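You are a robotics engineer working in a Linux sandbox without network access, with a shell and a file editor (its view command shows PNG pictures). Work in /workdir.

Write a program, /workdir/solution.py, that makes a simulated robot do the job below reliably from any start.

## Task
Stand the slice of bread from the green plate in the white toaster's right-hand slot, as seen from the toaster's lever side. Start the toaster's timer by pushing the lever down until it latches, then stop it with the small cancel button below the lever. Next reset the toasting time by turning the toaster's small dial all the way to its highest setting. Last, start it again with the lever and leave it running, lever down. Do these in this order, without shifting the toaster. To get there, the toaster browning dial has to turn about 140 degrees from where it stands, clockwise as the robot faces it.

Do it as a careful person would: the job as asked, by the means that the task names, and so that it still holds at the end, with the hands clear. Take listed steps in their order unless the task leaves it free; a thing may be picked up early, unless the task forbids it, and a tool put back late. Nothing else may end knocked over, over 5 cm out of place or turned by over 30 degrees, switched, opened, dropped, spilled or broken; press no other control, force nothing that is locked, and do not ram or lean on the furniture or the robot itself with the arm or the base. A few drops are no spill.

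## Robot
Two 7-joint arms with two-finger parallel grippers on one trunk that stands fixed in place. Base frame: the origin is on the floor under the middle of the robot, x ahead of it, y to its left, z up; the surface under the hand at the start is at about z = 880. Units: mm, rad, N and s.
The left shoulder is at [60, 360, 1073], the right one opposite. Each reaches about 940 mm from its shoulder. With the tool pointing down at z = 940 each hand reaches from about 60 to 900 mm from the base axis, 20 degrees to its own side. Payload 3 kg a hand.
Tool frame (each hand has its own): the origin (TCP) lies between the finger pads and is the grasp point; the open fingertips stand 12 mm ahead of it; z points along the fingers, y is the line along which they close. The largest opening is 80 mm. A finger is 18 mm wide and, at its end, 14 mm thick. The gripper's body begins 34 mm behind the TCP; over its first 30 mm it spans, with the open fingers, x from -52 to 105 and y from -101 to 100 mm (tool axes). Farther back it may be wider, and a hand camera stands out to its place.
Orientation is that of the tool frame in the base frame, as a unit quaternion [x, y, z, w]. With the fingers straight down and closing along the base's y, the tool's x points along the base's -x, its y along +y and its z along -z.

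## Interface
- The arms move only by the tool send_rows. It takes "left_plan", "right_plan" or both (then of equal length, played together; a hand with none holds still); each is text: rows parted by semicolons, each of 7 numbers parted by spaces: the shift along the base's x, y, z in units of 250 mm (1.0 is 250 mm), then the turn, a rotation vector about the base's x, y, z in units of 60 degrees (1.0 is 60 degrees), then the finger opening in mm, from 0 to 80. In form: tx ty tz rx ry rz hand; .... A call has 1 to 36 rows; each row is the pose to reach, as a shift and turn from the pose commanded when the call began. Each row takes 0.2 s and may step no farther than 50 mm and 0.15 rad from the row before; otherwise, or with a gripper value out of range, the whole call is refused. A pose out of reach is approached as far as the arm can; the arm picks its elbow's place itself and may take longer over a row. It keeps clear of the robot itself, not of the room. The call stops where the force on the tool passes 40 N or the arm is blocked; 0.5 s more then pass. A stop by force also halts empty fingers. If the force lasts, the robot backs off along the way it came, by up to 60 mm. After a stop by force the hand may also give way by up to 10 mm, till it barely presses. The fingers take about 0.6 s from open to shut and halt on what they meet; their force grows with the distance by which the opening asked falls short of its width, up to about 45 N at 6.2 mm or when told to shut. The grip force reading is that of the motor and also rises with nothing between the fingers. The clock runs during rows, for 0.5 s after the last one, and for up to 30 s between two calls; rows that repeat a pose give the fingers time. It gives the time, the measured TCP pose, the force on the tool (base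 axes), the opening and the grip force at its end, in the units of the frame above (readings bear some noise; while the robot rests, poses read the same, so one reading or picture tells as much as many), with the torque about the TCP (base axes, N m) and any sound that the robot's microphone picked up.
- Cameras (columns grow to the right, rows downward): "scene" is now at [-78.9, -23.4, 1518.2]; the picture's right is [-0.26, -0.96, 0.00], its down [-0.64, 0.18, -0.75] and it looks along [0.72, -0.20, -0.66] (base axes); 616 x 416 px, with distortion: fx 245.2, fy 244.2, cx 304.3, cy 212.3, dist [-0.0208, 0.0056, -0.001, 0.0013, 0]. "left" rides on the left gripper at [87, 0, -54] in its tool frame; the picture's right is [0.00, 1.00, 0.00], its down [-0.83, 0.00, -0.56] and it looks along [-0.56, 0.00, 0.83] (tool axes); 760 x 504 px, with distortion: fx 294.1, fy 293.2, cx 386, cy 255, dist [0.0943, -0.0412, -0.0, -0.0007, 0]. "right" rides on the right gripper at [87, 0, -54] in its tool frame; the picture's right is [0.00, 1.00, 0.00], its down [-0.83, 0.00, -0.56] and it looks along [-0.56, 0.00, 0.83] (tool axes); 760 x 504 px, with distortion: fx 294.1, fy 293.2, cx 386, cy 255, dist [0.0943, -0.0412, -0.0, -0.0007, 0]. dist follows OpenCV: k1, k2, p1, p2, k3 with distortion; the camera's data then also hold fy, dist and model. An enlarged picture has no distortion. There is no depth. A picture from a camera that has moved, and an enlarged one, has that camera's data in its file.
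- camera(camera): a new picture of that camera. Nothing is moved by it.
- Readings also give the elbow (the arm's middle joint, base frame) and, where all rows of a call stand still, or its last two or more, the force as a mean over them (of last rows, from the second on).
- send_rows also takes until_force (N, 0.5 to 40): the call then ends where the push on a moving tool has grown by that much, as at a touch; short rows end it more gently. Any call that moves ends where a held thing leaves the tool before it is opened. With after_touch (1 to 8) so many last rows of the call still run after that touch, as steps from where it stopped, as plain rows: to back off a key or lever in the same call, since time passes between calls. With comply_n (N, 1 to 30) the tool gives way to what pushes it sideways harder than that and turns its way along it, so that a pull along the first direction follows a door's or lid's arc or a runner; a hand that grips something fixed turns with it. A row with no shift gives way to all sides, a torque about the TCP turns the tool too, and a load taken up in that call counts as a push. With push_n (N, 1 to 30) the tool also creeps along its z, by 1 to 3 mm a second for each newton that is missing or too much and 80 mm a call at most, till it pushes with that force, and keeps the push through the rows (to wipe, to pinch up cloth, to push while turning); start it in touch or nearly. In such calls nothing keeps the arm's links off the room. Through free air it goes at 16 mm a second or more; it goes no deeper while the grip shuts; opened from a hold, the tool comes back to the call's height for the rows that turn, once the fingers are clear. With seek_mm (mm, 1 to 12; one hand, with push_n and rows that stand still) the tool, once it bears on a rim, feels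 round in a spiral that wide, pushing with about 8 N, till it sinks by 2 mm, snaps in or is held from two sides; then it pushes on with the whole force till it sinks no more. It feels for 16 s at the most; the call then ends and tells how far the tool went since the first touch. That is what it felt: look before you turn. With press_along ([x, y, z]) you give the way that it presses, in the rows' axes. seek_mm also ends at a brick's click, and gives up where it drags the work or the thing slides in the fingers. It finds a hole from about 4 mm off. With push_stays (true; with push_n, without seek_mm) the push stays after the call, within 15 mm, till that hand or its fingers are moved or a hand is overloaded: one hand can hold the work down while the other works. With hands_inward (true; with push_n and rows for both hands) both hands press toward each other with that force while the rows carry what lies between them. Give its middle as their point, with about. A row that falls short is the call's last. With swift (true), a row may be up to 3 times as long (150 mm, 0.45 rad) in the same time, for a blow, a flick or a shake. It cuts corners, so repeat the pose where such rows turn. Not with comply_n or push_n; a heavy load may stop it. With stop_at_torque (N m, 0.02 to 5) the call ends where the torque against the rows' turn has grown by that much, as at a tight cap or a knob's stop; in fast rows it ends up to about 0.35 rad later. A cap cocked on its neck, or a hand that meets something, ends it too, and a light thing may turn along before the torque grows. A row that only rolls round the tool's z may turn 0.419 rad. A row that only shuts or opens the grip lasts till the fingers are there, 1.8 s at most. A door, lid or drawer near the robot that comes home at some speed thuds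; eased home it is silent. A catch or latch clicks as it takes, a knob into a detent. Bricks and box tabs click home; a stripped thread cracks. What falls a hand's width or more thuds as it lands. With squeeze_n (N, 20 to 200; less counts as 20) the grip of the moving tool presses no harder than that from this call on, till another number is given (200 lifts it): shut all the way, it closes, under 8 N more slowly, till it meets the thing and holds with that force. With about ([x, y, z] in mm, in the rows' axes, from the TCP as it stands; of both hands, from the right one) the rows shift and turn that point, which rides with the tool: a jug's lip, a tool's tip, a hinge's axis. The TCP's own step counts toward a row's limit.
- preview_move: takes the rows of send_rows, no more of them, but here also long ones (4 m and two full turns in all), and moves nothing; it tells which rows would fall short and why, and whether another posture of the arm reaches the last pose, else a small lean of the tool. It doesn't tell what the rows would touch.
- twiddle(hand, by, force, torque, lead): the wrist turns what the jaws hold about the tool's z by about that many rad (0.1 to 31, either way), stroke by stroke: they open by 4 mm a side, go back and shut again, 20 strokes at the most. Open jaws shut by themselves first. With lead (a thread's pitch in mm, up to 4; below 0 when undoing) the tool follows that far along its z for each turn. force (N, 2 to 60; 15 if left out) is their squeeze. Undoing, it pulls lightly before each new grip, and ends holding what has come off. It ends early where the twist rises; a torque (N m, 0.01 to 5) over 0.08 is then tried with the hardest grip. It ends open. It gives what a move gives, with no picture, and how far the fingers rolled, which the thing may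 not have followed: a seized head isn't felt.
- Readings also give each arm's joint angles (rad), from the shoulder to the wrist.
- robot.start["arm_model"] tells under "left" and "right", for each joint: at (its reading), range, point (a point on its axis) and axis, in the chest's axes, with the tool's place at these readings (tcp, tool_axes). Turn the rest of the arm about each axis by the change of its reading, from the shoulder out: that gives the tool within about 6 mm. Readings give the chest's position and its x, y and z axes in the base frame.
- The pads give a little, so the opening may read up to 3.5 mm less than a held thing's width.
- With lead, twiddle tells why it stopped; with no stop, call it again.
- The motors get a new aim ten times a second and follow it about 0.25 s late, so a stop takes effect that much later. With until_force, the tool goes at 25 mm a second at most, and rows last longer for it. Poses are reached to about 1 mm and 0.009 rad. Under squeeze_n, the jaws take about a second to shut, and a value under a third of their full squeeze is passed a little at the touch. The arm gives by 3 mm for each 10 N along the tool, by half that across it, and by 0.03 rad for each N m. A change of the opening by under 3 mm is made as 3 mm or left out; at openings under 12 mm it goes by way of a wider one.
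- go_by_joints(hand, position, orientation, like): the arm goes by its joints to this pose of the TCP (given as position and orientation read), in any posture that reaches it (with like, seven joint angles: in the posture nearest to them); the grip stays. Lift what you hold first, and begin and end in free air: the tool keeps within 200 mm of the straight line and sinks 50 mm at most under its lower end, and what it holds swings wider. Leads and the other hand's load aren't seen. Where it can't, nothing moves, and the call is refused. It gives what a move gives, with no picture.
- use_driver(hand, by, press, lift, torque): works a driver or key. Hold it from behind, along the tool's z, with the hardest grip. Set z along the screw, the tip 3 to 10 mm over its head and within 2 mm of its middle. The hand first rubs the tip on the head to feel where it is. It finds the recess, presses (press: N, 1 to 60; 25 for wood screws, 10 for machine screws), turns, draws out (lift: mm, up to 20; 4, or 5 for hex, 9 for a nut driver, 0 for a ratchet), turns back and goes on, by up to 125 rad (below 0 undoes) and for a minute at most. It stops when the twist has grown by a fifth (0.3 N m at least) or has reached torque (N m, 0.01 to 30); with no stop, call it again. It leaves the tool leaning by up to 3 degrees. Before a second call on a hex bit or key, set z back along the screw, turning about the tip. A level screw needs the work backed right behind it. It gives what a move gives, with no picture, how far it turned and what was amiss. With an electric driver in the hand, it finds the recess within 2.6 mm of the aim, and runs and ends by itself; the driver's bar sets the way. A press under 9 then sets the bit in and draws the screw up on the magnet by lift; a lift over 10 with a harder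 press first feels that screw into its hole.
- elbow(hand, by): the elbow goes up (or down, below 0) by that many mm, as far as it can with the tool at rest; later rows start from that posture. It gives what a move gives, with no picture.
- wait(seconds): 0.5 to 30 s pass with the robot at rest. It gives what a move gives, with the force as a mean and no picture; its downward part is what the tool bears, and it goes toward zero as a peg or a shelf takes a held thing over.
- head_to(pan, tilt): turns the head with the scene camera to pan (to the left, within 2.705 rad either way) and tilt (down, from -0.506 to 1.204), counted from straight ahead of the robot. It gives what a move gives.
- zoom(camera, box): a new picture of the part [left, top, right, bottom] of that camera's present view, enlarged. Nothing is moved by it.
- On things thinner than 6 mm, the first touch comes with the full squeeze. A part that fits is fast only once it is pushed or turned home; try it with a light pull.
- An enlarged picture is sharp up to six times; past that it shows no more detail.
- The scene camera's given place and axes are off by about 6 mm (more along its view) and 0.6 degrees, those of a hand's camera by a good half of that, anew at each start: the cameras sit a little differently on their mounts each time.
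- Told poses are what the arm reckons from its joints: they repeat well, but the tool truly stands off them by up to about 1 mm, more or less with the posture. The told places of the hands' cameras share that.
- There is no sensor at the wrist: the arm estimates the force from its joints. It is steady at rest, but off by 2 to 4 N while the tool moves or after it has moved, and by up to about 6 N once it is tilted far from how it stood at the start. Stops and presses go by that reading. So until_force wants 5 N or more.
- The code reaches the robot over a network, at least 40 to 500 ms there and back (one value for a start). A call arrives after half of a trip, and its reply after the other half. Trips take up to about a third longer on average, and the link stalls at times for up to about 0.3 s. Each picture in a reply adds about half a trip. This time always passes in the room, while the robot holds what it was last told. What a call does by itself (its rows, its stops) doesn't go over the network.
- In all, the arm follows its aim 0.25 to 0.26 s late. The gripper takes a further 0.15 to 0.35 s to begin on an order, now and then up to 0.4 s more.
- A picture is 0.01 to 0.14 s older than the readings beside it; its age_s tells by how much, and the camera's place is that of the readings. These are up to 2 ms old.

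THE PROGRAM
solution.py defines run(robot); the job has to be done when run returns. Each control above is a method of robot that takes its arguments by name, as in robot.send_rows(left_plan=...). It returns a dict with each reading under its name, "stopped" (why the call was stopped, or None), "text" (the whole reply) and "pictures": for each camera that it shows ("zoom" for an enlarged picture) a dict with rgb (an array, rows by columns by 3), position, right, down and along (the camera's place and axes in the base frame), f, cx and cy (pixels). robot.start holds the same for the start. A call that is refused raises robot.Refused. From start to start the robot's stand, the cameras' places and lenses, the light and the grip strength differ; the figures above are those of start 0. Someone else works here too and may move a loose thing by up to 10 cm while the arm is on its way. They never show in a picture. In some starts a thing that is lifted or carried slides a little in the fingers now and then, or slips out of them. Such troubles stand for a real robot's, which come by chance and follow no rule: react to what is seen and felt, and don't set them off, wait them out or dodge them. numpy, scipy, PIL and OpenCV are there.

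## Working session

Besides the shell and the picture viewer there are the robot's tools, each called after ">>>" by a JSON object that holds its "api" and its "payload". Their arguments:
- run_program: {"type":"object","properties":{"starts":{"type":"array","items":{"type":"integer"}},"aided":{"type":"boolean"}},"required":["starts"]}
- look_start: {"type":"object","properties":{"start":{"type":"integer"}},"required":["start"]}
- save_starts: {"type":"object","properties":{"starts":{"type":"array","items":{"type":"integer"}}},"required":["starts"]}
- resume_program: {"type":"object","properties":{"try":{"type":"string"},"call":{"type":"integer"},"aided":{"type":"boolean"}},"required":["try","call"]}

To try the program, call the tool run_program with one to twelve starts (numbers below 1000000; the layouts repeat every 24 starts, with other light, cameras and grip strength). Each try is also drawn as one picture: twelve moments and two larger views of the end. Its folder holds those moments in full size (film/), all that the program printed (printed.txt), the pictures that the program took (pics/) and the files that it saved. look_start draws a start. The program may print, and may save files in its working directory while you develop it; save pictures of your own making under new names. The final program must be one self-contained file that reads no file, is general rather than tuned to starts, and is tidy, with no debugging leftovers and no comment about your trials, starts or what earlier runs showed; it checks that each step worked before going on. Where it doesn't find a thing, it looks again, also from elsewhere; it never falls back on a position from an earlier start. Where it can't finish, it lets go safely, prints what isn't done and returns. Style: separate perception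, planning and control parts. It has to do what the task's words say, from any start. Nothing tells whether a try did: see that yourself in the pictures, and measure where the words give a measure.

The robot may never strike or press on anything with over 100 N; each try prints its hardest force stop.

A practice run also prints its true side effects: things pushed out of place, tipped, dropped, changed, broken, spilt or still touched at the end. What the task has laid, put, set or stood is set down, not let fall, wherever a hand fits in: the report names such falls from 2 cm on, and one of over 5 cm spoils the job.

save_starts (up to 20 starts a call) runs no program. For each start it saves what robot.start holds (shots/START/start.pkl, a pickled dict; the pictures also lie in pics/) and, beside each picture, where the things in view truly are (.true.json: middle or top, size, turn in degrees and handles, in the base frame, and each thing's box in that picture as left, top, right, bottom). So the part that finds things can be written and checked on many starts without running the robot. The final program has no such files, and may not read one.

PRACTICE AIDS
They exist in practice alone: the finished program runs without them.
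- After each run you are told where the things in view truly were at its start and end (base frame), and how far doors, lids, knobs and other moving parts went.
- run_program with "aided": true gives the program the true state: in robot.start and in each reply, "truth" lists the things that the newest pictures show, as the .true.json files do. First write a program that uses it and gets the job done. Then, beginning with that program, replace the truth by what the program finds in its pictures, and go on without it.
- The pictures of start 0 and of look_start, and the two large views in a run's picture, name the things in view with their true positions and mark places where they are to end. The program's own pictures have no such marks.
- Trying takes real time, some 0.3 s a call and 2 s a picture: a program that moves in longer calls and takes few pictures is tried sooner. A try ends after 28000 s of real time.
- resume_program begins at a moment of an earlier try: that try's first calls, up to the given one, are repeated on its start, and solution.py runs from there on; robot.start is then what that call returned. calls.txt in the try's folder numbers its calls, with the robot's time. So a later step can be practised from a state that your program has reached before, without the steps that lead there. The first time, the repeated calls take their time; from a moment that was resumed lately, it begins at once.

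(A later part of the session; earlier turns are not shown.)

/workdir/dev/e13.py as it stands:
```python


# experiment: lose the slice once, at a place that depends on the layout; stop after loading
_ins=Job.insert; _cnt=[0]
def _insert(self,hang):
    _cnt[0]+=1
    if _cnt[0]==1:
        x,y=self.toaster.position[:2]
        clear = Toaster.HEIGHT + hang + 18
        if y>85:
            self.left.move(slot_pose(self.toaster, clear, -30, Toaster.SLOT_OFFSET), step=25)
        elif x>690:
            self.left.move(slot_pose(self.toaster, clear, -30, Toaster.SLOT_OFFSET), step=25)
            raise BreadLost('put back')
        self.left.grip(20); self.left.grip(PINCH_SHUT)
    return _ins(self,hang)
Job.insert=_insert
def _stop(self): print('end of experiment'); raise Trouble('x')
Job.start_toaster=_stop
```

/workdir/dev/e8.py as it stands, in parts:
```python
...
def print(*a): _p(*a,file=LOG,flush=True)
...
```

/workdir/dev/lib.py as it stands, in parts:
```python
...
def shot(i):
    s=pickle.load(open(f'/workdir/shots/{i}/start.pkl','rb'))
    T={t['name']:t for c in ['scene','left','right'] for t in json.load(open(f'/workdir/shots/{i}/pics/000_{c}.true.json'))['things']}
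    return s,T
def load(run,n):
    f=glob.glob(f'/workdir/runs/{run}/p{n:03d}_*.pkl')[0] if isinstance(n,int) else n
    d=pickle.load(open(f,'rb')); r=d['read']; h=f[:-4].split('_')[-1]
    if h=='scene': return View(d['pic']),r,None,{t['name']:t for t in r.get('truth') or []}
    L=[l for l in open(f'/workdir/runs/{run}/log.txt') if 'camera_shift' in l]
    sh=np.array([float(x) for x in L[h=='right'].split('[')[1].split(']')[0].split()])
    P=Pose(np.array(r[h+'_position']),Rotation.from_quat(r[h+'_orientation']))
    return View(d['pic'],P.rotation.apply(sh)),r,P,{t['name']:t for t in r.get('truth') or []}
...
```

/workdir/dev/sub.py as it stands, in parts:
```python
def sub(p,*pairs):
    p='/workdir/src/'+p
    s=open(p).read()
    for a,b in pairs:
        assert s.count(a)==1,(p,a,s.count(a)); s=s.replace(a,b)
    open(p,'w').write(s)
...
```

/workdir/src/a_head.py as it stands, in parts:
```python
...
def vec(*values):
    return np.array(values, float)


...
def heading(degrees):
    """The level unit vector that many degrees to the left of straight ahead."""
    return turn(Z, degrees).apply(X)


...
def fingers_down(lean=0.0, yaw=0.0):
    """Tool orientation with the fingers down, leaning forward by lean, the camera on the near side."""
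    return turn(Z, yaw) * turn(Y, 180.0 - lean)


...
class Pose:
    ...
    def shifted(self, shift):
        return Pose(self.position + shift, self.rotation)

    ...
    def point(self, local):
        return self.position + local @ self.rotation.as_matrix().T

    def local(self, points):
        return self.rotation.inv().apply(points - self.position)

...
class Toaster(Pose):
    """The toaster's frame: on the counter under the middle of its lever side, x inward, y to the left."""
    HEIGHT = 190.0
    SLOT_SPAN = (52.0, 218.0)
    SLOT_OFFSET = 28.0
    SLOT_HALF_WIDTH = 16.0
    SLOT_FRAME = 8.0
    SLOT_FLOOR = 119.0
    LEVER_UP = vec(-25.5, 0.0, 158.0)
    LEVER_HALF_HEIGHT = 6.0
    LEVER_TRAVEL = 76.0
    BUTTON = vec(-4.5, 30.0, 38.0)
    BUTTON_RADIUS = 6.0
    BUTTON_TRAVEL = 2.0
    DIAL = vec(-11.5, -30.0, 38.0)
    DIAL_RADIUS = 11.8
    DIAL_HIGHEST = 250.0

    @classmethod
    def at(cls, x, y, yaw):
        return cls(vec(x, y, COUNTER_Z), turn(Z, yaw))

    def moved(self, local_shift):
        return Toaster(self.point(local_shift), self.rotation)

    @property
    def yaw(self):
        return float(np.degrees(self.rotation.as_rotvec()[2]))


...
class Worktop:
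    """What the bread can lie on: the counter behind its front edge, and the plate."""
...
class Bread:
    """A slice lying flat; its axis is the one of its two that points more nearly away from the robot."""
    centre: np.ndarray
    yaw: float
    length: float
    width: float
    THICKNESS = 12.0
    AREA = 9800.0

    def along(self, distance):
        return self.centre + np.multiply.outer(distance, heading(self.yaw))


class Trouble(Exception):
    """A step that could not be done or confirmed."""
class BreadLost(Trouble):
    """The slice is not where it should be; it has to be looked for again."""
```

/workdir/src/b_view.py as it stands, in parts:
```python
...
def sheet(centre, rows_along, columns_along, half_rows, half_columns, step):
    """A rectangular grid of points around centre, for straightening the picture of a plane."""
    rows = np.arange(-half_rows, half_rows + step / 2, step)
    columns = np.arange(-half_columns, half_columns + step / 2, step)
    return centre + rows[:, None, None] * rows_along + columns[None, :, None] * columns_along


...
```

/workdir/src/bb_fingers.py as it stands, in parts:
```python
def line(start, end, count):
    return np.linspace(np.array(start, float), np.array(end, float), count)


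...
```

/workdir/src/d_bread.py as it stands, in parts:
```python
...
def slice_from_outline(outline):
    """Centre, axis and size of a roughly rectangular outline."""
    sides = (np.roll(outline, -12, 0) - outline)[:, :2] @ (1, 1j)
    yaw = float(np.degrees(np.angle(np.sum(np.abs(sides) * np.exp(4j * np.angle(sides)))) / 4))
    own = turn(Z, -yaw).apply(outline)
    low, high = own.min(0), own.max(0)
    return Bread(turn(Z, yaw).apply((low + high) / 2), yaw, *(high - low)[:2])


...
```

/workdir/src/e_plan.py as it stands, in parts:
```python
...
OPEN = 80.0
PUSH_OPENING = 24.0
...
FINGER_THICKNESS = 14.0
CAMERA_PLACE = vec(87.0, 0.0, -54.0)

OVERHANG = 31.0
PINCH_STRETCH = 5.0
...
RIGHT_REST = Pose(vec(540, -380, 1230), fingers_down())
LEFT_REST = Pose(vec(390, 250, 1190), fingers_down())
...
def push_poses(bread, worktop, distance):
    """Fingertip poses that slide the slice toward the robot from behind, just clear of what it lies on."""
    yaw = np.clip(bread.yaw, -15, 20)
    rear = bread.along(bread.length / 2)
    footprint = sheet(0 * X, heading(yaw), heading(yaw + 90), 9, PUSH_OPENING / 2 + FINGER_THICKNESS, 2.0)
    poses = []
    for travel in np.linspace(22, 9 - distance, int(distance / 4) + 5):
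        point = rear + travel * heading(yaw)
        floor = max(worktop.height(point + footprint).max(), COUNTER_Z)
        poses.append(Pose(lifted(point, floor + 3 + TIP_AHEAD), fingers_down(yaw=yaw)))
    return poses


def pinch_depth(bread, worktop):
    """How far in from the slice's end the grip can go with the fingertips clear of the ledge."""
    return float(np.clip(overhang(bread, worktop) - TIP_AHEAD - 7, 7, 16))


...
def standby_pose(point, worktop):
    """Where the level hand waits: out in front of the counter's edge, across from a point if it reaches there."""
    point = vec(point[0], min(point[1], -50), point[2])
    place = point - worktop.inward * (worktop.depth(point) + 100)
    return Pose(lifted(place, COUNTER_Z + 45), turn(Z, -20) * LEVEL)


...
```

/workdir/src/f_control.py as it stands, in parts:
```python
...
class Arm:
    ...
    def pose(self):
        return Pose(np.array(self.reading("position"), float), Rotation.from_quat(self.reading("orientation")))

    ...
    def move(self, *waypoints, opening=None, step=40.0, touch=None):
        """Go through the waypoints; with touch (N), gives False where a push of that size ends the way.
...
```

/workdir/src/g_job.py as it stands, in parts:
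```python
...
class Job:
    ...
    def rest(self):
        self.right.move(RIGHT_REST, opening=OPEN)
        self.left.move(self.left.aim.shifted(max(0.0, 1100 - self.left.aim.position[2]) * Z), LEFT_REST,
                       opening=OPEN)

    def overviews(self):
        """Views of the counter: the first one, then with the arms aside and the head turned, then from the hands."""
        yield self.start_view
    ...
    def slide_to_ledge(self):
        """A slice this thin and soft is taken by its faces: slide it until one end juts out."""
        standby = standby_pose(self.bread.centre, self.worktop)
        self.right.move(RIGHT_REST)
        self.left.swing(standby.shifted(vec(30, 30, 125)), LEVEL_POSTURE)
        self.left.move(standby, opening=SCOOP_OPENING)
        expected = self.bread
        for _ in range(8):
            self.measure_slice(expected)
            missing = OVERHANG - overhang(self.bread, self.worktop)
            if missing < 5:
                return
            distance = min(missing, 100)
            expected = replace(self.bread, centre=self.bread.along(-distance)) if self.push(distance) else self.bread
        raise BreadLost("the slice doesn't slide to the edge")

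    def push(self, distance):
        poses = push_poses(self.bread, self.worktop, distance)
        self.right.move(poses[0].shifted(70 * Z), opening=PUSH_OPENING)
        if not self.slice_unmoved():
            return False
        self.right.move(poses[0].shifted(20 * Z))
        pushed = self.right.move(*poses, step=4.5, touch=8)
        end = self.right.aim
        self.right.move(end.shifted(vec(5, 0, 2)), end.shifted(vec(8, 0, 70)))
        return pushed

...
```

```bash
cd /workdir/dev && python - <<'E'
from sub import *
sub('e_plan.py',('''    """Fingertip poses that slide the slice toward the robot from behind, just clear of what it lies on."""
    yaw = np.clip(bread.yaw, -15, 20)
    rear = bread.along(bread.length / 2)
    footprint = sheet(0 * X, heading(yaw), heading(yaw + 90), 9, PUSH_OPENING / 2 + FINGER_THICKNESS, 2.0)
''','''    """Fingertip poses that slide the slice toward the robot from behind, just clear of what it lies on.

    They aim at its middle, so that a slice that lies askew turns square to the fingers."""
    yaw = np.clip(bread.yaw, -15, 20)
    skew, half_span = np.radians(abs(bread.yaw - yaw)), PUSH_OPENING / 2 + FINGER_THICKNESS
    rear = bread.centre + heading(yaw) * (bread.length / 2 / np.cos(skew) + half_span * np.tan(skew))
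    distance *= heading(bread.yaw)[0] / heading(yaw)[0]
    footprint = sheet(0 * X, heading(yaw), heading(yaw + 90), 9, half_span, 2.0)
'''))
sub('d_bread.py',('''    yaw = float(np.degrees(np.angle(np.sum(np.abs(sides) * np.exp(4j * np.angle(sides)))) / 4))
''','''    yaw = float(np.degrees(np.angle(np.sum(np.abs(sides) * np.exp(4j * np.angle(sides)))) / 4) + 25) % 90 - 25
'''))
sub('a_head.py',('''its axis is the one of its two that points more nearly away from the robot."""''','''its axis is the one of its two that points away from the robot, or to the left."""'''))
sub('g_job.py',('''        self.right.move(RIGHT_REST, opening=OPEN)
        self.left.move(self.left.aim.shifted(max(0.0, 1100 - self.left.aim.position[2]) * Z), LEFT_REST,
                       opening=OPEN)
''','''        self.right.move(RIGHT_REST, opening=OPEN)
        if self.worktop and self.left.aim.position[2] < 1000:
            self.left.move(standby_pose(self.left.aim.position, self.worktop))
        self.left.move(self.left.aim.shifted(max(0.0, 1100 - self.left.aim.position[2]) * Z), LEFT_REST,
                       opening=OPEN)
'''))
E
cd /workdir; dev/exp.sh dev/e13.py
```

```text
(no output)
```

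>>> {"api": "run_program", "payload": {"starts": [1,4,7,9], "aided": true}}

```text
start 1: the program ran to its end; ended at 626 s after 312 calls; force stops 0; side effects: none; picture: runs/027_start1/film.png
truly, at the start (base frame, mm): slice of bread middle [516.0, -59.0, 898.0]; toaster lever middle [771.0, 110.0, 1006.0], slid to -0.0 (shut 0.0, open 76.0); toaster cancel button middle [665.0, 140.0, 918.0], slid to -0.0 (shut 0.0, open 2.0); toaster browning dial middle [661.0, 80.0, 918.0], turned to 100.0 degrees (shut 0.0, open 250.0); little oven temperature dial middle [632.0, 319.0, 1072.0], turned to -0.0 degrees (shut 0.0, open 270.0); little oven timer dial middle [632.0, 319.0, 974.0], turned to 0.0 degrees (shut 0.0, open 270.0); thyme drawer middle [941.0, -214.0, 1332.0], slid to -0.0 (shut 0.0, open 105.0); bay drawer middle [941.0, -114.0, 1332.0], slid to -0.0 (shut 0.0, open 105.0); nigella drawer middle [941.0, -214.0, 1432.0], slid to 0.0 (shut 0.0, open 105.0); fenugreek drawer middle [941.0, -114.0, 1432.0], slid to 0.0 (shut 0.0, open 105.0); milk feeding bottle middle [630.0, -250.0, 939.0], turned -90.0 degrees; clove drawer middle [941.0, -14.0, 1332.0], slid to -0.0 (shut 0.0, open 105.0); yoghurt maker cover middle [840.0, -160.0, 994.0], turned -90.0 degrees; little oven door middle [647.0, 539.0, 1023.0], turned to -0.0 degrees (shut 0.0, open 88.0); yoghurt milk glass middle [675.0, -169.0, 911.0], turned 90.0 degrees; rosebud drawer middle [941.0, -14.0, 1432.0], slid to 0.0 (shut 0.0, open 105.0)
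truly, at the end (base frame, mm): slice of bread middle [430.0, 75.0, 886.0]; toaster lever middle [771.0, 110.0, 1006.0], slid to -0.0 (shut 0.0, open 76.0); toaster cancel button middle [665.0, 140.0, 918.0], slid to -0.0 (shut 0.0, open 2.0); toaster browning dial middle [661.0, 80.0, 918.0], turned to 100.0 degrees (shut 0.0, open 250.0); painted plate middle [515.0, -60.0, 892.0], turned 90.0 degrees; little oven temperature dial middle [632.0, 319.0, 1072.0], turned to -0.0 degrees (shut 0.0, open 270.0); little oven timer dial middle [632.0, 319.0, 974.0], turned to 0.0 degrees (shut 0.0, open 270.0); toaster middle [802.0, 110.0, 975.0], turned -90.0 degrees; yoghurt milk glass middle [675.0, -169.0, 911.0], turned 90.0 degrees; yoghurt maker button middle [741.0, -160.0, 896.0], slid to -0.0 (shut 0.0, open 3.0); milk feeding bottle middle [630.0, -250.0, 939.0], turned -90.0 degrees; lamb cube middle [480.0, -360.0, 902.0], turned 130.0 degrees; lamb cube middle [520.0, -338.0, 902.0], turned 110.0 degrees; painted plate middle [505.0, -360.0, 892.0], turned 90.0 degrees; yoghurt maker cover middle [840.0, -160.0, 994.0], turned -90.0 degrees; lamb cube middle [520.0, -382.0, 902.0], turned 90.0 degrees
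truly, parts that move: toaster lever slides from 0 (shut) to 76 (open) mm: -0 at the start, -0 to -0 on the way, -0 at the end; toaster cancel button slides from 0 (shut) to 2 (open) mm: -0 at the start, -0 to -0 on the way, -0 at the end; toaster browning dial turns from 0 (shut) to 250 (open) degrees: 100 at the start, 100 to 100 on the way, 100 at the end; little oven temperature dial turns from 0 (shut) to 270 (open) degrees: -0 at the start, -0 to -0 on the way, -0 at the end; little oven timer dial turns from 0 (shut) to 270 (open) degrees: 0 at the start, 0 to 0 on the way, 0 at the end; thyme drawer slides from 0 (shut) to 105 (open) mm: -0 at the start, -0 to -0 on the way, -0 at the end; bay drawer slides from 0 (shut) to 105 (open) mm: -0 at the start, -0 to -0 on the way, -0 at the end; nigella drawer slides from 0 (shut) to 105 (open) mm: 0 at the start, 0 to 0 on the way, 0 at the end
Stopped: the slice doesn't slide to the edge. Not done: stand the slice in the right slot; start the toaster; stop it with the cancel button; turn the dial to its highest setting; start it again; take the hand away.

start 4: the program ran to its end; ended at 123 s after 75 calls; force stops 1, the hardest at 40 N; side effects: none; picture: runs/027_start4/film.png
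truly, at the start (base frame, mm): slice of bread middle [516.0, -60.0, 898.0]; toaster lever middle [771.0, 110.0, 1006.0], slid to -0.0 (shut 0.0, open 76.0); toaster cancel button middle [665.0, 140.0, 918.0], slid to -0.0 (shut 0.0, open 2.0); toaster browning dial middle [662.0, 80.0, 918.0], turned to 100.0 degrees (shut 0.0, open 250.0); little oven temperature dial middle [633.0, 319.0, 1072.0], turned to -0.0 degrees (shut 0.0, open 270.0); little oven timer dial middle [633.0, 319.0, 974.0], turned to 0.0 degrees (shut 0.0, open 270.0); little oven door middle [647.0, 539.0, 1023.0], turned to -0.0 degrees (shut 0.0, open 88.0); toaster middle [802.0, 110.0, 975.0], turned -90.0 degrees; thyme drawer middle [941.0, -214.0, 1332.0], slid to -0.0 (shut 0.0, open 105.0); milk feeding bottle middle [630.0, -250.0, 939.0], turned -90.0 degrees; saffron drawer middle [941.0, 86.0, 1332.0], slid to -0.0 (shut 0.0, open 105.0); bay drawer middle [941.0, -114.0, 1332.0], slid to -0.0 (shut 0.0, open 105.0); lamb cube middle [520.0, -338.0, 902.0], turned 110.0 degrees; yoghurt milk glass middle [675.0, -169.0, 911.0], turned 90.0 degrees; yoghurt maker cover middle [840.0, -160.0, 994.0], turned -90.0 degrees; lamb cube middle [480.0, -360.0, 902.0], turned 130.0 degrees
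truly, at the end (base frame, mm): slice of bread middle [503.0, 133.0, 887.0]; toaster lever middle [772.0, 115.0, 931.0], slid to 75.4 (shut 0.0, open 76.0); toaster cancel button middle [667.0, 149.0, 918.0], slid to -0.0 (shut 0.0, open 2.0); toaster browning dial middle [661.0, 89.0, 918.0], turned to 100.0 degrees (shut 0.0, open 250.0); little oven temperature dial middle [633.0, 319.0, 1072.0], turned to -0.0 degrees (shut 0.0, open 270.0); little oven timer dial middle [633.0, 319.0, 974.0], turned to 0.0 degrees (shut 0.0, open 270.0); toaster middle [803.0, 114.0, 975.0], turned -92.0 degrees; painted plate middle [515.0, -60.0, 892.0], turned 90.0 degrees; yoghurt milk glass middle [675.0, -169.0, 911.0], turned 90.0 degrees; toaster cord middle [965.0, 208.0, 977.0]; little oven door middle [647.0, 539.0, 1023.0], turned to -0.0 degrees (shut 0.0, open 88.0); yoghurt maker button middle [741.0, -160.0, 896.0], slid to -0.0 (shut 0.0, open 3.0); nut drawer middle [614.0, 395.0, 720.0], slid to 0.0 (shut 0.0, open 350.0); yoghurt maker cover middle [840.0, -160.0, 994.0], turned -90.0 degrees; lamb cube middle [480.0, -360.0, 902.0], turned 130.0 degrees; yoghurt maker middle [840.0, -160.0, 918.0], turned -90.0 degrees
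truly, parts that move: toaster lever slides from 0 (shut) to 76 (open) mm: -0 at the start, -0 to 76 on the way, 75.4 at the end; toaster cancel button slides from 0 (shut) to 2 (open) mm: -0 at the start, -0 to -0 on the way, -0 at the end; toaster browning dial turns from 0 (shut) to 250 (open) degrees: 100 at the start, 100 to 100 on the way, 100 at the end; little oven temperature dial turns from 0 (shut) to 270 (open) degrees: -0 at the start, -0 to -0 on the way, -0 at the end; little oven timer dial turns from 0 (shut) to 270 (open) degrees: 0 at the start, 0 to 0 on the way, 0 at the end; little oven door turns from 0 (shut) to 88 (open) degrees: -0 at the start, -0 to -0 on the way, -0 at the end; thyme drawer slides from 0 (shut) to 105 (open) mm: -0 at the start, -0 to -0 on the way, -0 at the end; saffron drawer slides from 0 (shut) to 105 (open) mm: -0 at the start, -0 to -0 on the way, -0 at the end
Stopped: the right arm stopped: stopped in row 2 (right hand): the force on the tool passed its limit at 40 N (the readings are from after the stop); the commanded pose is now the measured one. Not done: stand the slice in the right slot; start the toaster; stop it with the cancel button; turn the dial to its highest setting; start it again; take the hand away.

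start 7: the program ran to its end; ended at 135 s after 68 calls; force stops 1, the hardest at 40 N; side effects: none; picture: runs/027_start7/film.png
truly, at the start (base frame, mm): slice of bread middle [516.0, -59.0, 898.0]; toaster lever middle [771.0, 110.0, 1006.0], slid to -0.0 (shut 0.0, open 76.0); toaster cancel button middle [665.0, 140.0, 918.0], slid to -0.0 (shut 0.0, open 2.0); toaster browning dial middle [661.0, 80.0, 918.0], turned to 100.0 degrees (shut 0.0, open 250.0); little oven temperature dial middle [632.0, 319.0, 1072.0], turned to -0.0 degrees (shut 0.0, open 270.0); milk feeding bottle middle [630.0, -250.0, 939.0], turned -90.0 degrees; yoghurt maker cover middle [840.0, -160.0, 994.0], turned -90.0 degrees; yoghurt milk glass middle [675.0, -169.0, 911.0], turned 90.0 degrees; bay drawer middle [941.0, -114.0, 1332.0], slid to -0.0 (shut 0.0, open 105.0); little oven timer dial middle [632.0, 319.0, 974.0], turned to 0.0 degrees (shut 0.0, open 270.0); clove drawer middle [941.0, -14.0, 1332.0], slid to -0.0 (shut 0.0, open 105.0); painted plate middle [515.0, -60.0, 892.0], turned 90.0 degrees; yoghurt maker button middle [741.0, -160.0, 896.0], slid to -0.0 (shut 0.0, open 3.0); fennel drawer middle [941.0, -314.0, 1332.0], slid to -0.0 (shut 0.0, open 105.0); lamb cube middle [520.0, -338.0, 902.0], turned 110.0 degrees; saffron drawer middle [941.0, 86.0, 1332.0], slid to -0.0 (shut 0.0, open 105.0)
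truly, at the end (base frame, mm): slice of bread middle [508.0, 135.0, 887.0]; toaster lever middle [774.0, 117.0, 931.0], slid to 75.4 (shut 0.0, open 76.0); toaster cancel button middle [669.0, 152.0, 918.0], slid to -0.0 (shut 0.0, open 2.0); toaster browning dial middle [663.0, 92.0, 918.0], turned to 100.0 degrees (shut 0.0, open 250.0); little oven temperature dial middle [632.0, 319.0, 1072.0], turned to -0.0 degrees (shut 0.0, open 270.0); little oven timer dial middle [632.0, 319.0, 974.0], turned to 0.0 degrees (shut 0.0, open 270.0); toaster middle [805.0, 116.0, 975.0], turned -93.0 degrees; painted plate middle [515.0, -60.0, 892.0], turned 90.0 degrees; toaster cord middle [967.0, 208.0, 977.0]; little oven door middle [647.0, 539.0, 1023.0], turned to -0.0 degrees (shut 0.0, open 88.0); yoghurt milk glass middle [675.0, -169.0, 911.0], turned 90.0 degrees; yoghurt maker button middle [741.0, -160.0, 896.0], slid to -0.0 (shut 0.0, open 3.0); nut drawer middle [614.0, 395.0, 720.0], slid to 0.0 (shut 0.0, open 350.0); lamb cube middle [480.0, -360.0, 902.0], turned 130.0 degrees; yoghurt maker cover middle [840.0, -160.0, 994.0], turned -90.0 degrees; painted plate middle [505.0, -360.0, 892.0], turned 90.0 degrees
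truly, parts that move: toaster lever slides from 0 (shut) to 76 (open) mm: -0 at the start, -0 to 76 on the way, 75.4 at the end; toaster cancel button slides from 0 (shut) to 2 (open) mm: -0 at the start, -0 to -0 on the way, -0 at the end; toaster browning dial turns from 0 (shut) to 250 (open) degrees: 100 at the start, 100 to 100 on the way, 100 at the end; little oven temperature dial turns from 0 (shut) to 270 (open) degrees: -0 at the start, -0 to -0 on the way, -0 at the end; bay drawer slides from 0 (shut) to 105 (open) mm: -0 at the start, -0 to -0 on the way, -0 at the end; little oven timer dial turns from 0 (shut) to 270 (open) degrees: 0 at the start, 0 to 0 on the way, 0 at the end; clove drawer slides from 0 (shut) to 105 (open) mm: -0 at the start, -0 to -0 on the way, -0 at the end; yoghurt maker button slides from 0 (shut) to 3 (open) mm: -0 at the start, -0 to -0 on the way, -0 at the end
Stopped: the right arm stopped: stopped in row 2 (right hand): the force on the tool passed its limit at 40 N (the readings are from after the stop); the commanded pose is now the measured one. Not done: stand the slice in the right slot; start the toaster; stop it with the cancel button; turn the dial to its highest setting; start it again; take the hand away.

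start 9: the program ran to its end; ended at 148 s after 84 calls; force stops 0; side effects: none; picture: runs/027_start9/film.png
truly, at the start (base frame, mm): slice of bread middle [516.0, -60.0, 898.0]; toaster lever middle [771.0, 110.0, 1006.0], slid to -0.0 (shut 0.0, open 76.0); toaster cancel button middle [665.0, 140.0, 918.0], slid to -0.0 (shut 0.0, open 2.0); toaster browning dial middle [662.0, 80.0, 918.0], turned to 100.0 degrees (shut 0.0, open 250.0); little oven temperature dial middle [633.0, 319.0, 1072.0], turned to -0.0 degrees (shut 0.0, open 270.0); milk feeding bottle middle [630.0, -250.0, 939.0], turned -90.0 degrees; yoghurt maker cover middle [840.0, -160.0, 994.0], turned -90.0 degrees; thyme drawer middle [941.0, -214.0, 1332.0], slid to -0.0 (shut 0.0, open 105.0); yoghurt milk glass middle [675.0, -169.0, 911.0], turned 90.0 degrees; bay drawer middle [941.0, -114.0, 1332.0], slid to -0.0 (shut 0.0, open 105.0); yoghurt maker button middle [741.0, -160.0, 896.0], slid to -0.0 (shut 0.0, open 3.0); little oven timer dial middle [633.0, 319.0, 974.0], turned to 0.0 degrees (shut 0.0, open 270.0); lamb cube middle [520.0, -338.0, 902.0], turned 110.0 degrees; nigella drawer middle [941.0, -214.0, 1432.0], slid to 0.0 (shut 0.0, open 105.0); lamb cube middle [520.0, -382.0, 902.0], turned 90.0 degrees; fenugreek drawer middle [941.0, -114.0, 1432.0], slid to 0.0 (shut 0.0, open 105.0)
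truly, at the end (base frame, mm): slice of bread middle [801.0, 76.0, 1049.0]; toaster lever middle [771.0, 110.0, 1006.0], slid to -0.0 (shut 0.0, open 76.0); toaster cancel button middle [665.0, 140.0, 918.0], slid to -0.0 (shut 0.0, open 2.0); toaster browning dial middle [662.0, 80.0, 918.0], turned to 100.0 degrees (shut 0.0, open 250.0); saffron drawer middle [941.0, 86.0, 1332.0], slid to -0.0 (shut 0.0, open 105.0); little oven temperature dial middle [633.0, 319.0, 1072.0], turned to -0.0 degrees (shut 0.0, open 270.0); clove drawer middle [941.0, -14.0, 1332.0], slid to -0.0 (shut 0.0, open 105.0); toaster middle [802.0, 110.0, 975.0], turned -90.0 degrees; lamb cube middle [520.0, -382.0, 902.0], turned 90.0 degrees; lamb cube middle [520.0, -338.0, 902.0], turned 110.0 degrees; lamb cube middle [480.0, -360.0, 902.0], turned 130.0 degrees; mace drawer middle [941.0, 86.0, 1432.0], slid to 0.0 (shut 0.0, open 105.0); milk feeding bottle middle [630.0, -250.0, 939.0], turned -90.0 degrees; painted plate middle [505.0, -360.0, 892.0], turned 90.0 degrees; rosebud drawer middle [941.0, -14.0, 1432.0], slid to 0.0 (shut 0.0, open 105.0); bay drawer middle [941.0, -114.0, 1332.0], slid to -0.0 (shut 0.0, open 105.0)
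truly, parts that move: toaster lever slides from 0 (shut) to 76 (open) mm: -0 at the start, -0 to -0 on the way, -0 at the end; toaster cancel button slides from 0 (shut) to 2 (open) mm: -0 at the start, -0 to -0 on the way, -0 at the end; toaster browning dial turns from 0 (shut) to 250 (open) degrees: 100 at the start, 100 to 100 on the way, 100 at the end; little oven temperature dial turns from 0 (shut) to 270 (open) degrees: -0 at the start, -0 to -0 on the way, -0 at the end; thyme drawer slides from 0 (shut) to 105 (open) mm: -0 at the start, -0 to -0 on the way, -0 at the end; bay drawer slides from 0 (shut) to 105 (open) mm: -0 at the start, -0 to -0 on the way, -0 at the end; yoghurt maker button slides from 0 (shut) to 3 (open) mm: -0 at the start, -0 to -0 on the way, -0 at the end; little oven timer dial turns from 0 (shut) to 270 (open) degrees: 0 at the start, 0 to 0 on the way, 0 at the end
end of experiment
Stopped: x. Not done: start the toaster; stop it with the cancel button; turn the dial to its highest setting; start it again; take the hand away.
```

```bash
cd /workdir && for s in 4 7; do sed -n '/^4[7-9] /,$p' runs/027_start$s/log.txt | grep -v "find_plate" | cut -c1-150 | head -42; echo .....; done;  sed -n '/^47 /,$p' runs/027_start1/log.txt | grep  "find_bread\|overhang\|push send right [0-9][0-9]" | cut -c1-130 | head -16
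```

```text
47 measure_slice send right 19 t 90.3 [543.3, 81.9, 1084.3] F [0.4, -0.2, -0.6] w 79.4 0.0 
48 measure_slice camera right [('bread', 503.0, 133.0, 887.0, ''), ('aster', 802.0, 110.0, 975.0, '')]
   > find_bread bread [503.5 131.9 892. ] yaw 53.4 109x115
   > find_bread bread [503.5 131.9 892. ] yaw 53.3 110x114
   > overhang -111.9966390434983
49 push send right 6 t 93.5 [599.0, 169.0, 964.2] F [-10.4, -5.0, 1.8] w 24.2 0.1 
50 slice_unmoved camera right [('bread', 503.0, 133.0, 887.0, ''), ('aster', 802.0, 113.0, 975.0, '')]
   > still_lies True
51 push send right 2 t 94.6 [599.0, 168.9, 915.3] F [-10.2, -2.8, 3.9] w 24.2 0.1 
52 push send right 22 t 96.1 [599.2, 168.3, 900.4] F [0.1, 1.3, -0.3] w 24.2 0.1 stopped in row 5 (right hand): the force on the tool changed by as mu
53 push send right 3 t 97.3 [606.8, 168.2, 970.3] F [-0.3, 0.9, -1.8] w 24.2 0.0 
54 measure_slice send right 6 t 99.3 [544.7, 87.8, 1084.1] F [0.4, 1.3, -0.7] w 79.7 0.1 
55 measure_slice camera right [('bread', 503.0, 133.0, 887.0, ''), ('aster', 803.0, 114.0, 975.0, '')]
   > find_bread bread [502.7 132.4 892. ] yaw 53.1 110x114
   > find_bread bread [502.7 132.4 892. ] yaw 53.1 110x114
   > overhang -109.000000065493
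56 push send right 6 t 102.2 [601.7, 168.6, 966.2] F [-0.8, 0.8, -0.1] w 23.8 0.1 
57 slice_unmoved camera right [('bread', 503.0, 133.0, 887.0, ''), ('aster', 803.0, 114.0, 975.0, '')]
   > still_lies True
58 push send right 2 t 103.3 [603.5, 168.2, 928.8] F [-1.7, -3.2, 22.0] w 23.8 0.1 
59 push send right 22 t 104.5 [604.0, 168.2, 927.5] F [-2.3, 1.3, 2.6] w 23.8 0.0 stopped in row 3 (right hand): the force on the tool changed by as m
60 push send right 3 t 105.8 [612.2, 168.1, 997.0] F [-0.5, 0.5, -1.5] w 23.8 0.0 
61 measure_slice send right 6 t 107.6 [543.9, 87.8, 1085.1] F [0.0, 1.6, -0.6] w 79.6 0.1 
62 measure_slice camera right [('bread', 503.0, 133.0, 887.0, ''), ('aster', 803.0, 114.0, 975.0, '')]
   > find_bread bread [503.2 132.3 892. ] yaw 53.5 110x115
   > find_bread bread [503.2 132.1 892. ] yaw 53.3 110x114
   > overhang -110.99726750187608
63 push send right 6 t 110.2 [601.5, 167.9, 964.8] F [-1.5, -0.7, 0.2] w 23.6 0.1 
64 slice_unmoved camera right [('bread', 503.0, 133.0, 887.0, ''), ('aster', 803.0, 114.0, 975.0, '')]
   > still_lies True
65 push send right 2 t 111.4 [604.7, 167.7, 929.2] F [-0.1, -3.8, 20.5] w 23.6 0.1 
66 push send right 22 t 112.5 [605.1, 167.6, 928.0] F [0.1, 0.9, 0.1] w 23.6 0.0 stopped in row 3 (right hand): the force on the tool changed by as mu
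67 push send right 3 t 113.6 [613.1, 167.5, 997.3] F [0.6, 0.6, -0.2] w 23.6 0.1 
68 measure_slice send right 6 t 115.4 [544.2, 88.0, 1084.9] F [1.1, 0.8, -0.1] w 80.0 0.0 
69 measure_slice camera right [('bread', 503.0, 133.0, 887.0, ''), ('aster', 803.0, 114.0, 975.0, '')]
   > find_bread bread [503.6 132.7 892. ] yaw 53.7 109x114
   > find_bread bread [503.3 132.2 892. ] yaw 53.5 109x114
   > overhang -112.98100894072343
70 push send right 6 t 118.1 [601.5, 167.5, 965.3] F [-1.7, -0.3, 1.5] w 24.5 0.0 
71 slice_unmoved camera right [('bread', 503.0, 133.0, 887.0, ''), ('aster', 803.0, 114.0, 975.0, '')]
   > still_lies True
72 push send right 2 t 119.4 [602.0, 167.6, 931.3] F [-1.7, 1.4, 1.6] w 24.5 0.0 stopped in row 2 (right hand): the force on the tool passed its limit
.....
47 measure_slice send right 19 t 104.4 [545.3, 84.7, 1084.0] F [1.9, 0.0, 0.2] w 79.9 0.1 
48 measure_slice camera right [('bread', 508.0, 135.0, 887.0, ''), ('aster', 802.0, 110.0, 975.0, '')]
   > find_bread bread [504.2 134.1 892. ] yaw 54.1 110x115
   > find_bread bread [503.9 134.5 892. ] yaw 54.2 110x115
   > overhang -114.99161365684807
49 push send right 6 t 107.7 [600.0, 172.1, 964.4] F [-10.3, -2.9, 1.4] w 23.8 0.1 
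50 slice_unmoved camera right [('bread', 508.0, 135.0, 887.0, ''), ('aster', 803.0, 115.0, 975.0, '')]
   > still_lies True
51 push send right 2 t 109.5 [600.1, 171.8, 913.7] F [-8.6, -2.2, 0.4] w 23.8 0.0 
52 push send right 22 t 111.2 [601.1, 172.1, 902.9] F [0.9, 0.0, 0.6] w 23.8 0.1 stopped in row 5 (right hand): the force on the tool changed by as mu
53 push send right 3 t 112.7 [608.5, 171.8, 972.5] F [1.2, -1.2, -0.1] w 23.8 0.2 
54 measure_slice send right 6 t 114.7 [546.1, 89.9, 1085.2] F [1.5, 0.1, -0.2] w 79.9 0.0 
55 measure_slice camera right [('bread', 508.0, 135.0, 887.0, ''), ('aster', 805.0, 116.0, 975.0, '')]
   > find_bread bread [504.6 134.6 892. ] yaw 54.2 111x115
   > find_bread bread [504.6 134.5 892. ] yaw 54.1 110x116
   > overhang -115.99479138148138
56 push send right 6 t 118.1 [604.8, 171.3, 965.6] F [1.2, 0.1, -0.2] w 23.8 0.0 
57 slice_unmoved camera right [('bread', 508.0, 135.0, 887.0, ''), ('aster', 805.0, 116.0, 975.0, '')]
   > still_lies True
58 push send right 2 t 119.8 [606.9, 170.4, 929.4] F [-0.3, -3.5, 21.2] w 23.8 0.0 
59 push send right 22 t 121.2 [607.6, 170.5, 928.1] F [-0.4, 1.1, 1.8] w 23.8 0.0 stopped in row 3 (right hand): the force on the tool changed by as m
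60 push send right 3 t 122.6 [615.4, 170.7, 997.3] F [0.4, 0.2, 0.4] w 23.8 0.1 
61 measure_slice send right 6 t 124.6 [547.0, 90.1, 1085.0] F [2.1, -0.3, -0.3] w 79.9 0.1 
62 measure_slice camera right [('bread', 508.0, 135.0, 887.0, ''), ('aster', 805.0, 116.0, 975.0, '')]
   > find_bread bread [504.9 134.1 892. ] yaw 53.9 110x115
   > find_bread bread [504.5 134.4 892. ] yaw 53.8 110x115
   > overhang -114.9936291789511
63 push send right 6 t 128.4 [604.7, 170.4, 965.7] F [1.0, -0.4, 1.2] w 24.1 0.0 
64 slice_unmoved camera right [('bread', 508.0, 135.0, 887.0, ''), ('aster', 805.0, 116.0, 975.0, '')]
   > still_lies True
65 push send right 2 t 130.3 [604.5, 170.5, 931.4] F [0.5, 0.0, 1.8] w 24.1 0.1 stopped in row 2 (right hand): the force on the tool passed its limit 
66 let_go send left 3 t 131.8 [304.6, -49.9, 925.1] F [0.5, 1.8, -1.3] w 51.8 0.0 
67 let_go send left 3 t 133.2 [248.7, -29.4, 925.2] F [1.2, 3.0, 0.1] w 51.8 0.0 
68 let_go send right 4 t 134.8 [605.2, 171.7, 1031.5] F [1.5, -0.4, -0.1] w 24.1 0.0 
.....
   > find_bread bread [509.6  55.6 892. ] yaw 13.8 114x121
   > find_bread bread [509.6  55.5 892. ] yaw 14.1 114x120
   > overhang -52.295028467744885
52 push send right 31 t 119.7 [492.3, 51.0, 920.7] F [0.1, 1.1, -0.7] w 24.3 0.0 
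   > find_bread bread [454.5  69.3 892. ] yaw 63.0 114x113
   > find_bread bread [455.1  68.7 892. ] yaw 63.5 115x113
   > overhang -56.013387901777804
59 push send right 17 t 133.4 [522.1, 92.8, 895.1] F [-1.8, 1.5, -0.2] w 24.0 0.2 
   > find_bread bread [442.1  59.1 917. ] yaw 60.0 107x105
   > find_bread bread [447.7  70.6 892. ] yaw 58.1 120x113
   > overhang -22.420825337580055
66 push send right 15 t 147.4 [517.8, 96.3, 895.0] F [0.3, 1.2, -0.5] w 24.3 0.0 
   > find_bread bread [447.4  72.  892. ] yaw 59.0 114x109
   > find_bread bread [446.5  71.6 892. ] yaw 57.2 115x109
   > overhang -21.346011798589586
73 push send right 15 t 161.1 [512.2, 95.1, 895.3] F [0.5, 1.0, -0.4] w 24.0 0.2 
```

View /workdir/runs/027_start7/film.png

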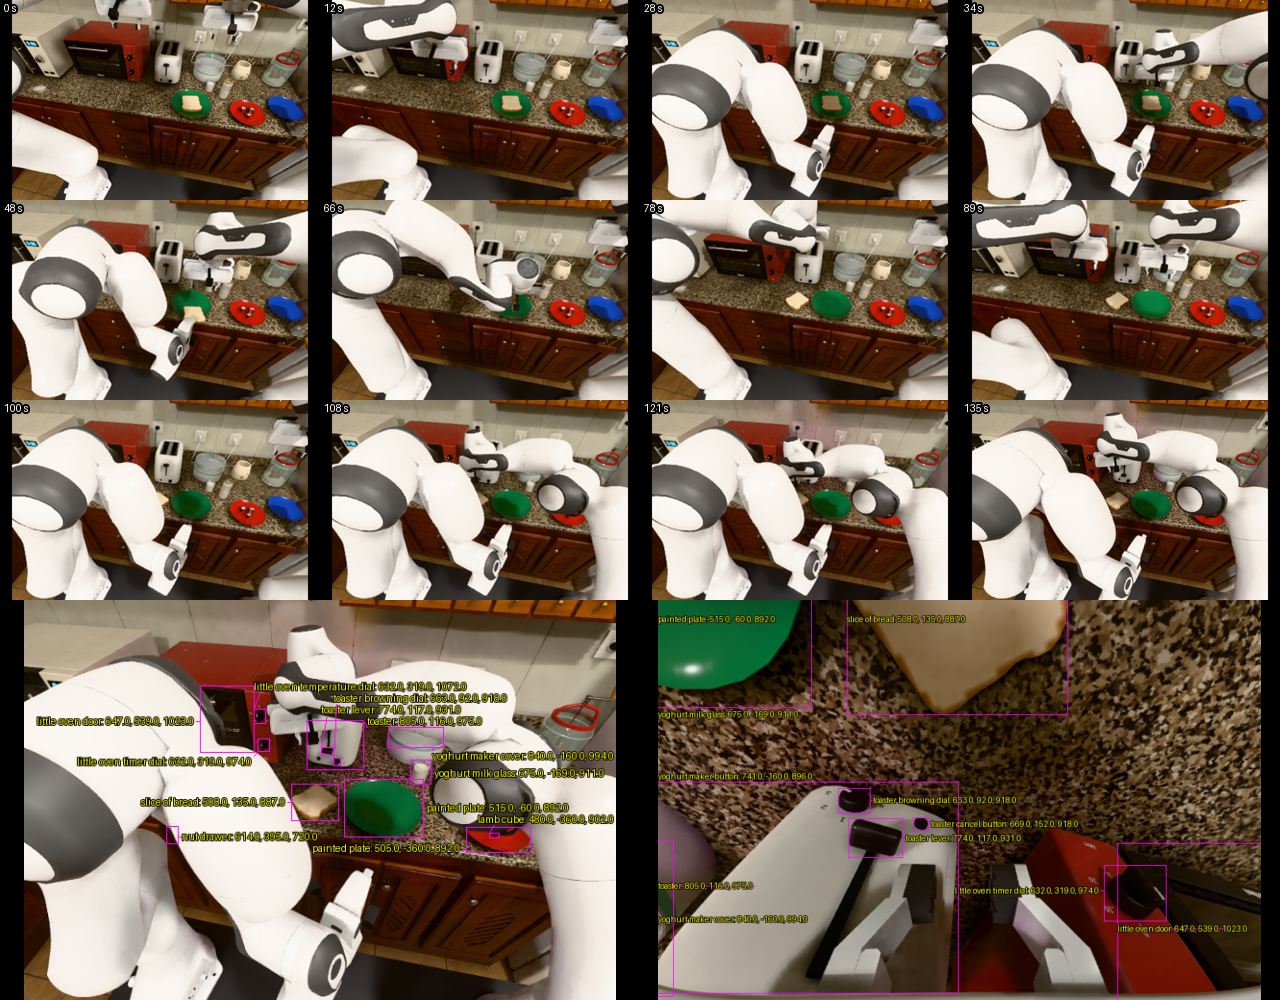

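```bash
cd /workdir/dev && python - <<'E'
from sub import *
sub('e_plan.py',('''    """Fingertip poses that slide the slice toward the robot from behind, just clear of what it lies on.

    They aim at its middle, so that a slice that lies askew turns square to the fingers."""
    yaw = np.clip(bread.yaw, -15, 20)
    skew, half_span = np.radians(abs(bread.yaw - yaw)), PUSH_OPENING / 2 + FINGER_THICKNESS
    rear = bread.centre + heading(yaw) * (bread.length / 2 / np.cos(skew) + half_span * np.tan(skew))
    distance *= heading(bread.yaw)[0] / heading(yaw)[0]
    footprint = sheet(0 * X, heading(yaw), heading(yaw + 90), 9, half_span, 2.0)
''','''    """Fingertip poses that slide the slice toward the robot from behind, just clear of what it lies on."""
    yaw = np.clip(bread.yaw, -15, 20)
    rear = bread.along(bread.length / 2)
    distance *= heading(bread.yaw)[0] / heading(yaw)[0]
    footprint = sheet(0 * X, heading(yaw), heading(yaw + 90), 9, PUSH_OPENING / 2 + FINGER_THICKNESS, 2.0)
'''),
('''def pinch_depth(''','''def clears_toaster(pose, toaster):
    """Whether the hand, fingers down, passes the toaster and its lever on the way straight down to a pose."""
    inward, left, _ = toaster.local(pose.point(HAND_FAR_SIDE)).T
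    return not np.any((inward > Toaster.LEVER_UP[0] - 5) & (np.abs(left) < Toaster.HALF_WIDTH + 5))


def pinch_depth('''),
('''CAMERA_PLACE = vec(87.0, 0.0, -54.0)
''','''CAMERA_PLACE = vec(87.0, 0.0, -54.0)
HAND_FAR_SIDE = np.concatenate([line((-22, -100, 0), (-22, 100, 0), 11), line((-52, -30, 0), (-52, 30, 0), 3)])
'''))
sub('d_bread.py',('''4) + 25) % 90 - 25
''','''4))
'''))
sub('a_head.py',('''its axis is the one of its two that points away from the robot, or to the left."""''','''its axis is the one of its two that points more nearly away from the robot."""'''),
('''    HEIGHT = 190.0
''','''    HEIGHT = 190.0
    HALF_WIDTH = 85.0
'''))
sub('g_job.py',('''        self.right.move(poses[0].shifted(70 * Z), opening=PUSH_OPENING)
''','''        if not clears_toaster(poses[0], self.toaster):
            raise Trouble("the slice lies too near the toaster for the hand to get behind it")
        self.right.move(poses[0].shifted(70 * Z), opening=PUSH_OPENING)
'''),
('''raise BreadLost("the slice doesn't slide to the edge")''','''raise Trouble("the slice doesn't slide to the edge")'''))
E
cd /workdir; grep -n "yaw = float" src/d_bread.py; python - <<'E'
import json,glob
for f in sorted(glob.glob('/workdir/shots/1/pics/*.true.json'))[:3]:
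    for t in json.load(open(f)) if isinstance(json.load(open(f)),list) else json.load(open(f)).get('things',[]):
        if t['name'] in('toaster',): print(t)
E
cat dev/lib.py | head -30
```

```text
50:    yaw = float(np.degrees(np.angle(np.sum(np.abs(sides) * np.exp(4j * np.angle(sides)))) / 4))
import glob,pickle,json,sys,time
exec(''.join(open(f).read() for f in sorted(glob.glob('/workdir/src/*.py'))))
np.set_printoptions(precision=1, suppress=True, linewidth=200)
def shot(i):
    s=pickle.load(open(f'/workdir/shots/{i}/start.pkl','rb'))
    T={t['name']:t for c in ['scene','left','right'] for t in json.load(open(f'/workdir/shots/{i}/pics/000_{c}.true.json'))['things']}
    return s,T
def load(run,n):
    f=glob.glob(f'/workdir/runs/{run}/p{n:03d}_*.pkl')[0] if isinstance(n,int) else n
    d=pickle.load(open(f,'rb')); r=d['read']; h=f[:-4].split('_')[-1]
    if h=='scene': return View(d['pic']),r,None,{t['name']:t for t in r.get('truth') or []}
    L=[l for l in open(f'/workdir/runs/{run}/log.txt') if 'camera_shift' in l]
    sh=np.array([float(x) for x in L[h=='right'].split('[')[1].split(']')[0].split()])
    P=Pose(np.array(r[h+'_position']),Rotation.from_quat(r[h+'_orientation']))
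    return View(d['pic'],P.rotation.apply(sh)),r,P,{t['name']:t for t in r.get('truth') or []}
def pics(run,pat): return sorted(glob.glob(f'/workdir/runs/{run}/p*_{pat}.pkl'))
def runs(pat): return [d.split('/')[-1] for d in sorted(glob.glob('/workdir/runs/'+pat))]
```

```bash
cd /workdir/dev && python - <<'E'
from lib import *
for i in (0,1,2,3,4):
    s,T=shot(i)
    if 'toaster' in T: print(T['toaster']); break
t=Toaster.at(667.5,110,0)
W=Worktop(vec(402,0,880),X,vec(515,-60,905))
for name,b in (('nominal',Bread(vec(516,-60,903),10,112,100)),('nominal yaw0',Bread(vec(516,-60,903),0,118,100)),('nominal yaw-5',Bread(vec(520,-55,903),-5,118,100)),('026_4',Bread(vec(505.7,128.9,892),-38,116,108)),('026_1',Bread(vec(515,62,892),17,111,120)),('back 6cm',Bread(vec(576,-60,903),10,112,100)),('back 10cm',Bread(vec(616,-60,903),10,112,100)),('left 9cm',Bread(vec(516,30,903),10,112,100)),('diag',Bread(vec(566,-10,903),10,112,100))):
    p=push_poses(b,W,80)[0]
    print(name,p.position,clears_toaster(p,t))
E
```

```text
{'name': 'toaster', 'centre': [802.0, 110.0, 975.0], 'size': [170.0, 270.0, 190.0], 'yaw': -90.0, 'tilt': 0, 'foot_top_z': [880.0, 1070.0], 'box': [500, 200, 699, 387]}
nominal [592.8 -46.5 914.7] True
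nominal yaw0 [597.  -60.  915.5] True
nominal yaw-5 [600.7 -62.1 917. ] True
026_4 [572.7  87.5 895. ] True
026_1 [589.1  84.7 895. ] False
back 6cm [652.8 -46.5 895. ] False
back 10cm [692.8 -46.5 895. ] False
left 9cm [592.8  43.5 920. ] False
diag [642.8   3.5 895. ] False
```

```bash
cd /workdir/dev && python - <<'E'
from sub import *
sub('e_plan.py',('''    inward, left, _ = toaster.local(pose.point(HAND_FAR_SIDE)).T
    return not np.any((inward > Toaster.LEVER_UP[0] - 5) & (np.abs(left) < Toaster.HALF_WIDTH + 5))
''','''    inward, left, _ = toaster.local(pose.point(HAND_FAR_SIDE)).T
    outlines = ((0.0, Toaster.HALF_WIDTH), (Toaster.LEVER_UP[0], Toaster.LEVER_HALF_WIDTH))
    return not any(np.any((inward > front - 2) & (np.abs(left) < half_width + 2)) for front, half_width in outlines)
'''),
('''line((-22, -100, 0), (-22, 100, 0), 11), line((-52, -30, 0), (-52, 30, 0), 3)''','''line((-22, -100, 0), (-22, 100, 0), 21), line((-52, -15, 0), (-52, 15, 0), 4)'''))
sub('a_head.py',('''    LEVER_HALF_HEIGHT = 6.0
''','''    LEVER_HALF_WIDTH = 18.0
    LEVER_HALF_HEIGHT = 6.0
'''))
E
python - <<'E'
from lib import *
t=Toaster.at(667.5,110,0)
W=Worktop(vec(402,0,880),X,vec(515,-60,905))
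for name,b in (('nominal',Bread(vec(516,-60,903),10,112,100)),('nominal yaw0',Bread(vec(516,-60,903),0,118,100)),('nominal yaw-5',Bread(vec(520,-55,903),-5,118,100)),('026_4',Bread(vec(505.7,128.9,892),-38,116,108)),('026_1',Bread(vec(515,62,892),17,111,120)),('back 6cm',Bread(vec(576,-60,903),10,112,100)),('back 10cm',Bread(vec(616,-60,903),10,112,100)),('left 9cm',Bread(vec(516,30,903),10,112,100)),('diag',Bread(vec(566,-10,903),10,112,100))):
    p=push_poses(b,W,80)[0]
    print(name,p.position,clears_toaster(p,t))
for P in (vec(599,169,900),vec(600,172,900)): print(clears_toaster(Pose(P,fingers_down(yaw=20)),t))
E
```

```text
nominal [592.8 -46.5 914.7] True
nominal yaw0 [597.  -60.  915.5] True
nominal yaw-5 [600.7 -62.1 917. ] True
026_4 [572.7  87.5 895. ] True
026_1 [589.1  84.7 895. ] False
back 6cm [652.8 -46.5 895. ] True
back 10cm [692.8 -46.5 895. ] False
left 9cm [592.8  43.5 920. ] True
diag [642.8   3.5 895. ] False
False
False
```

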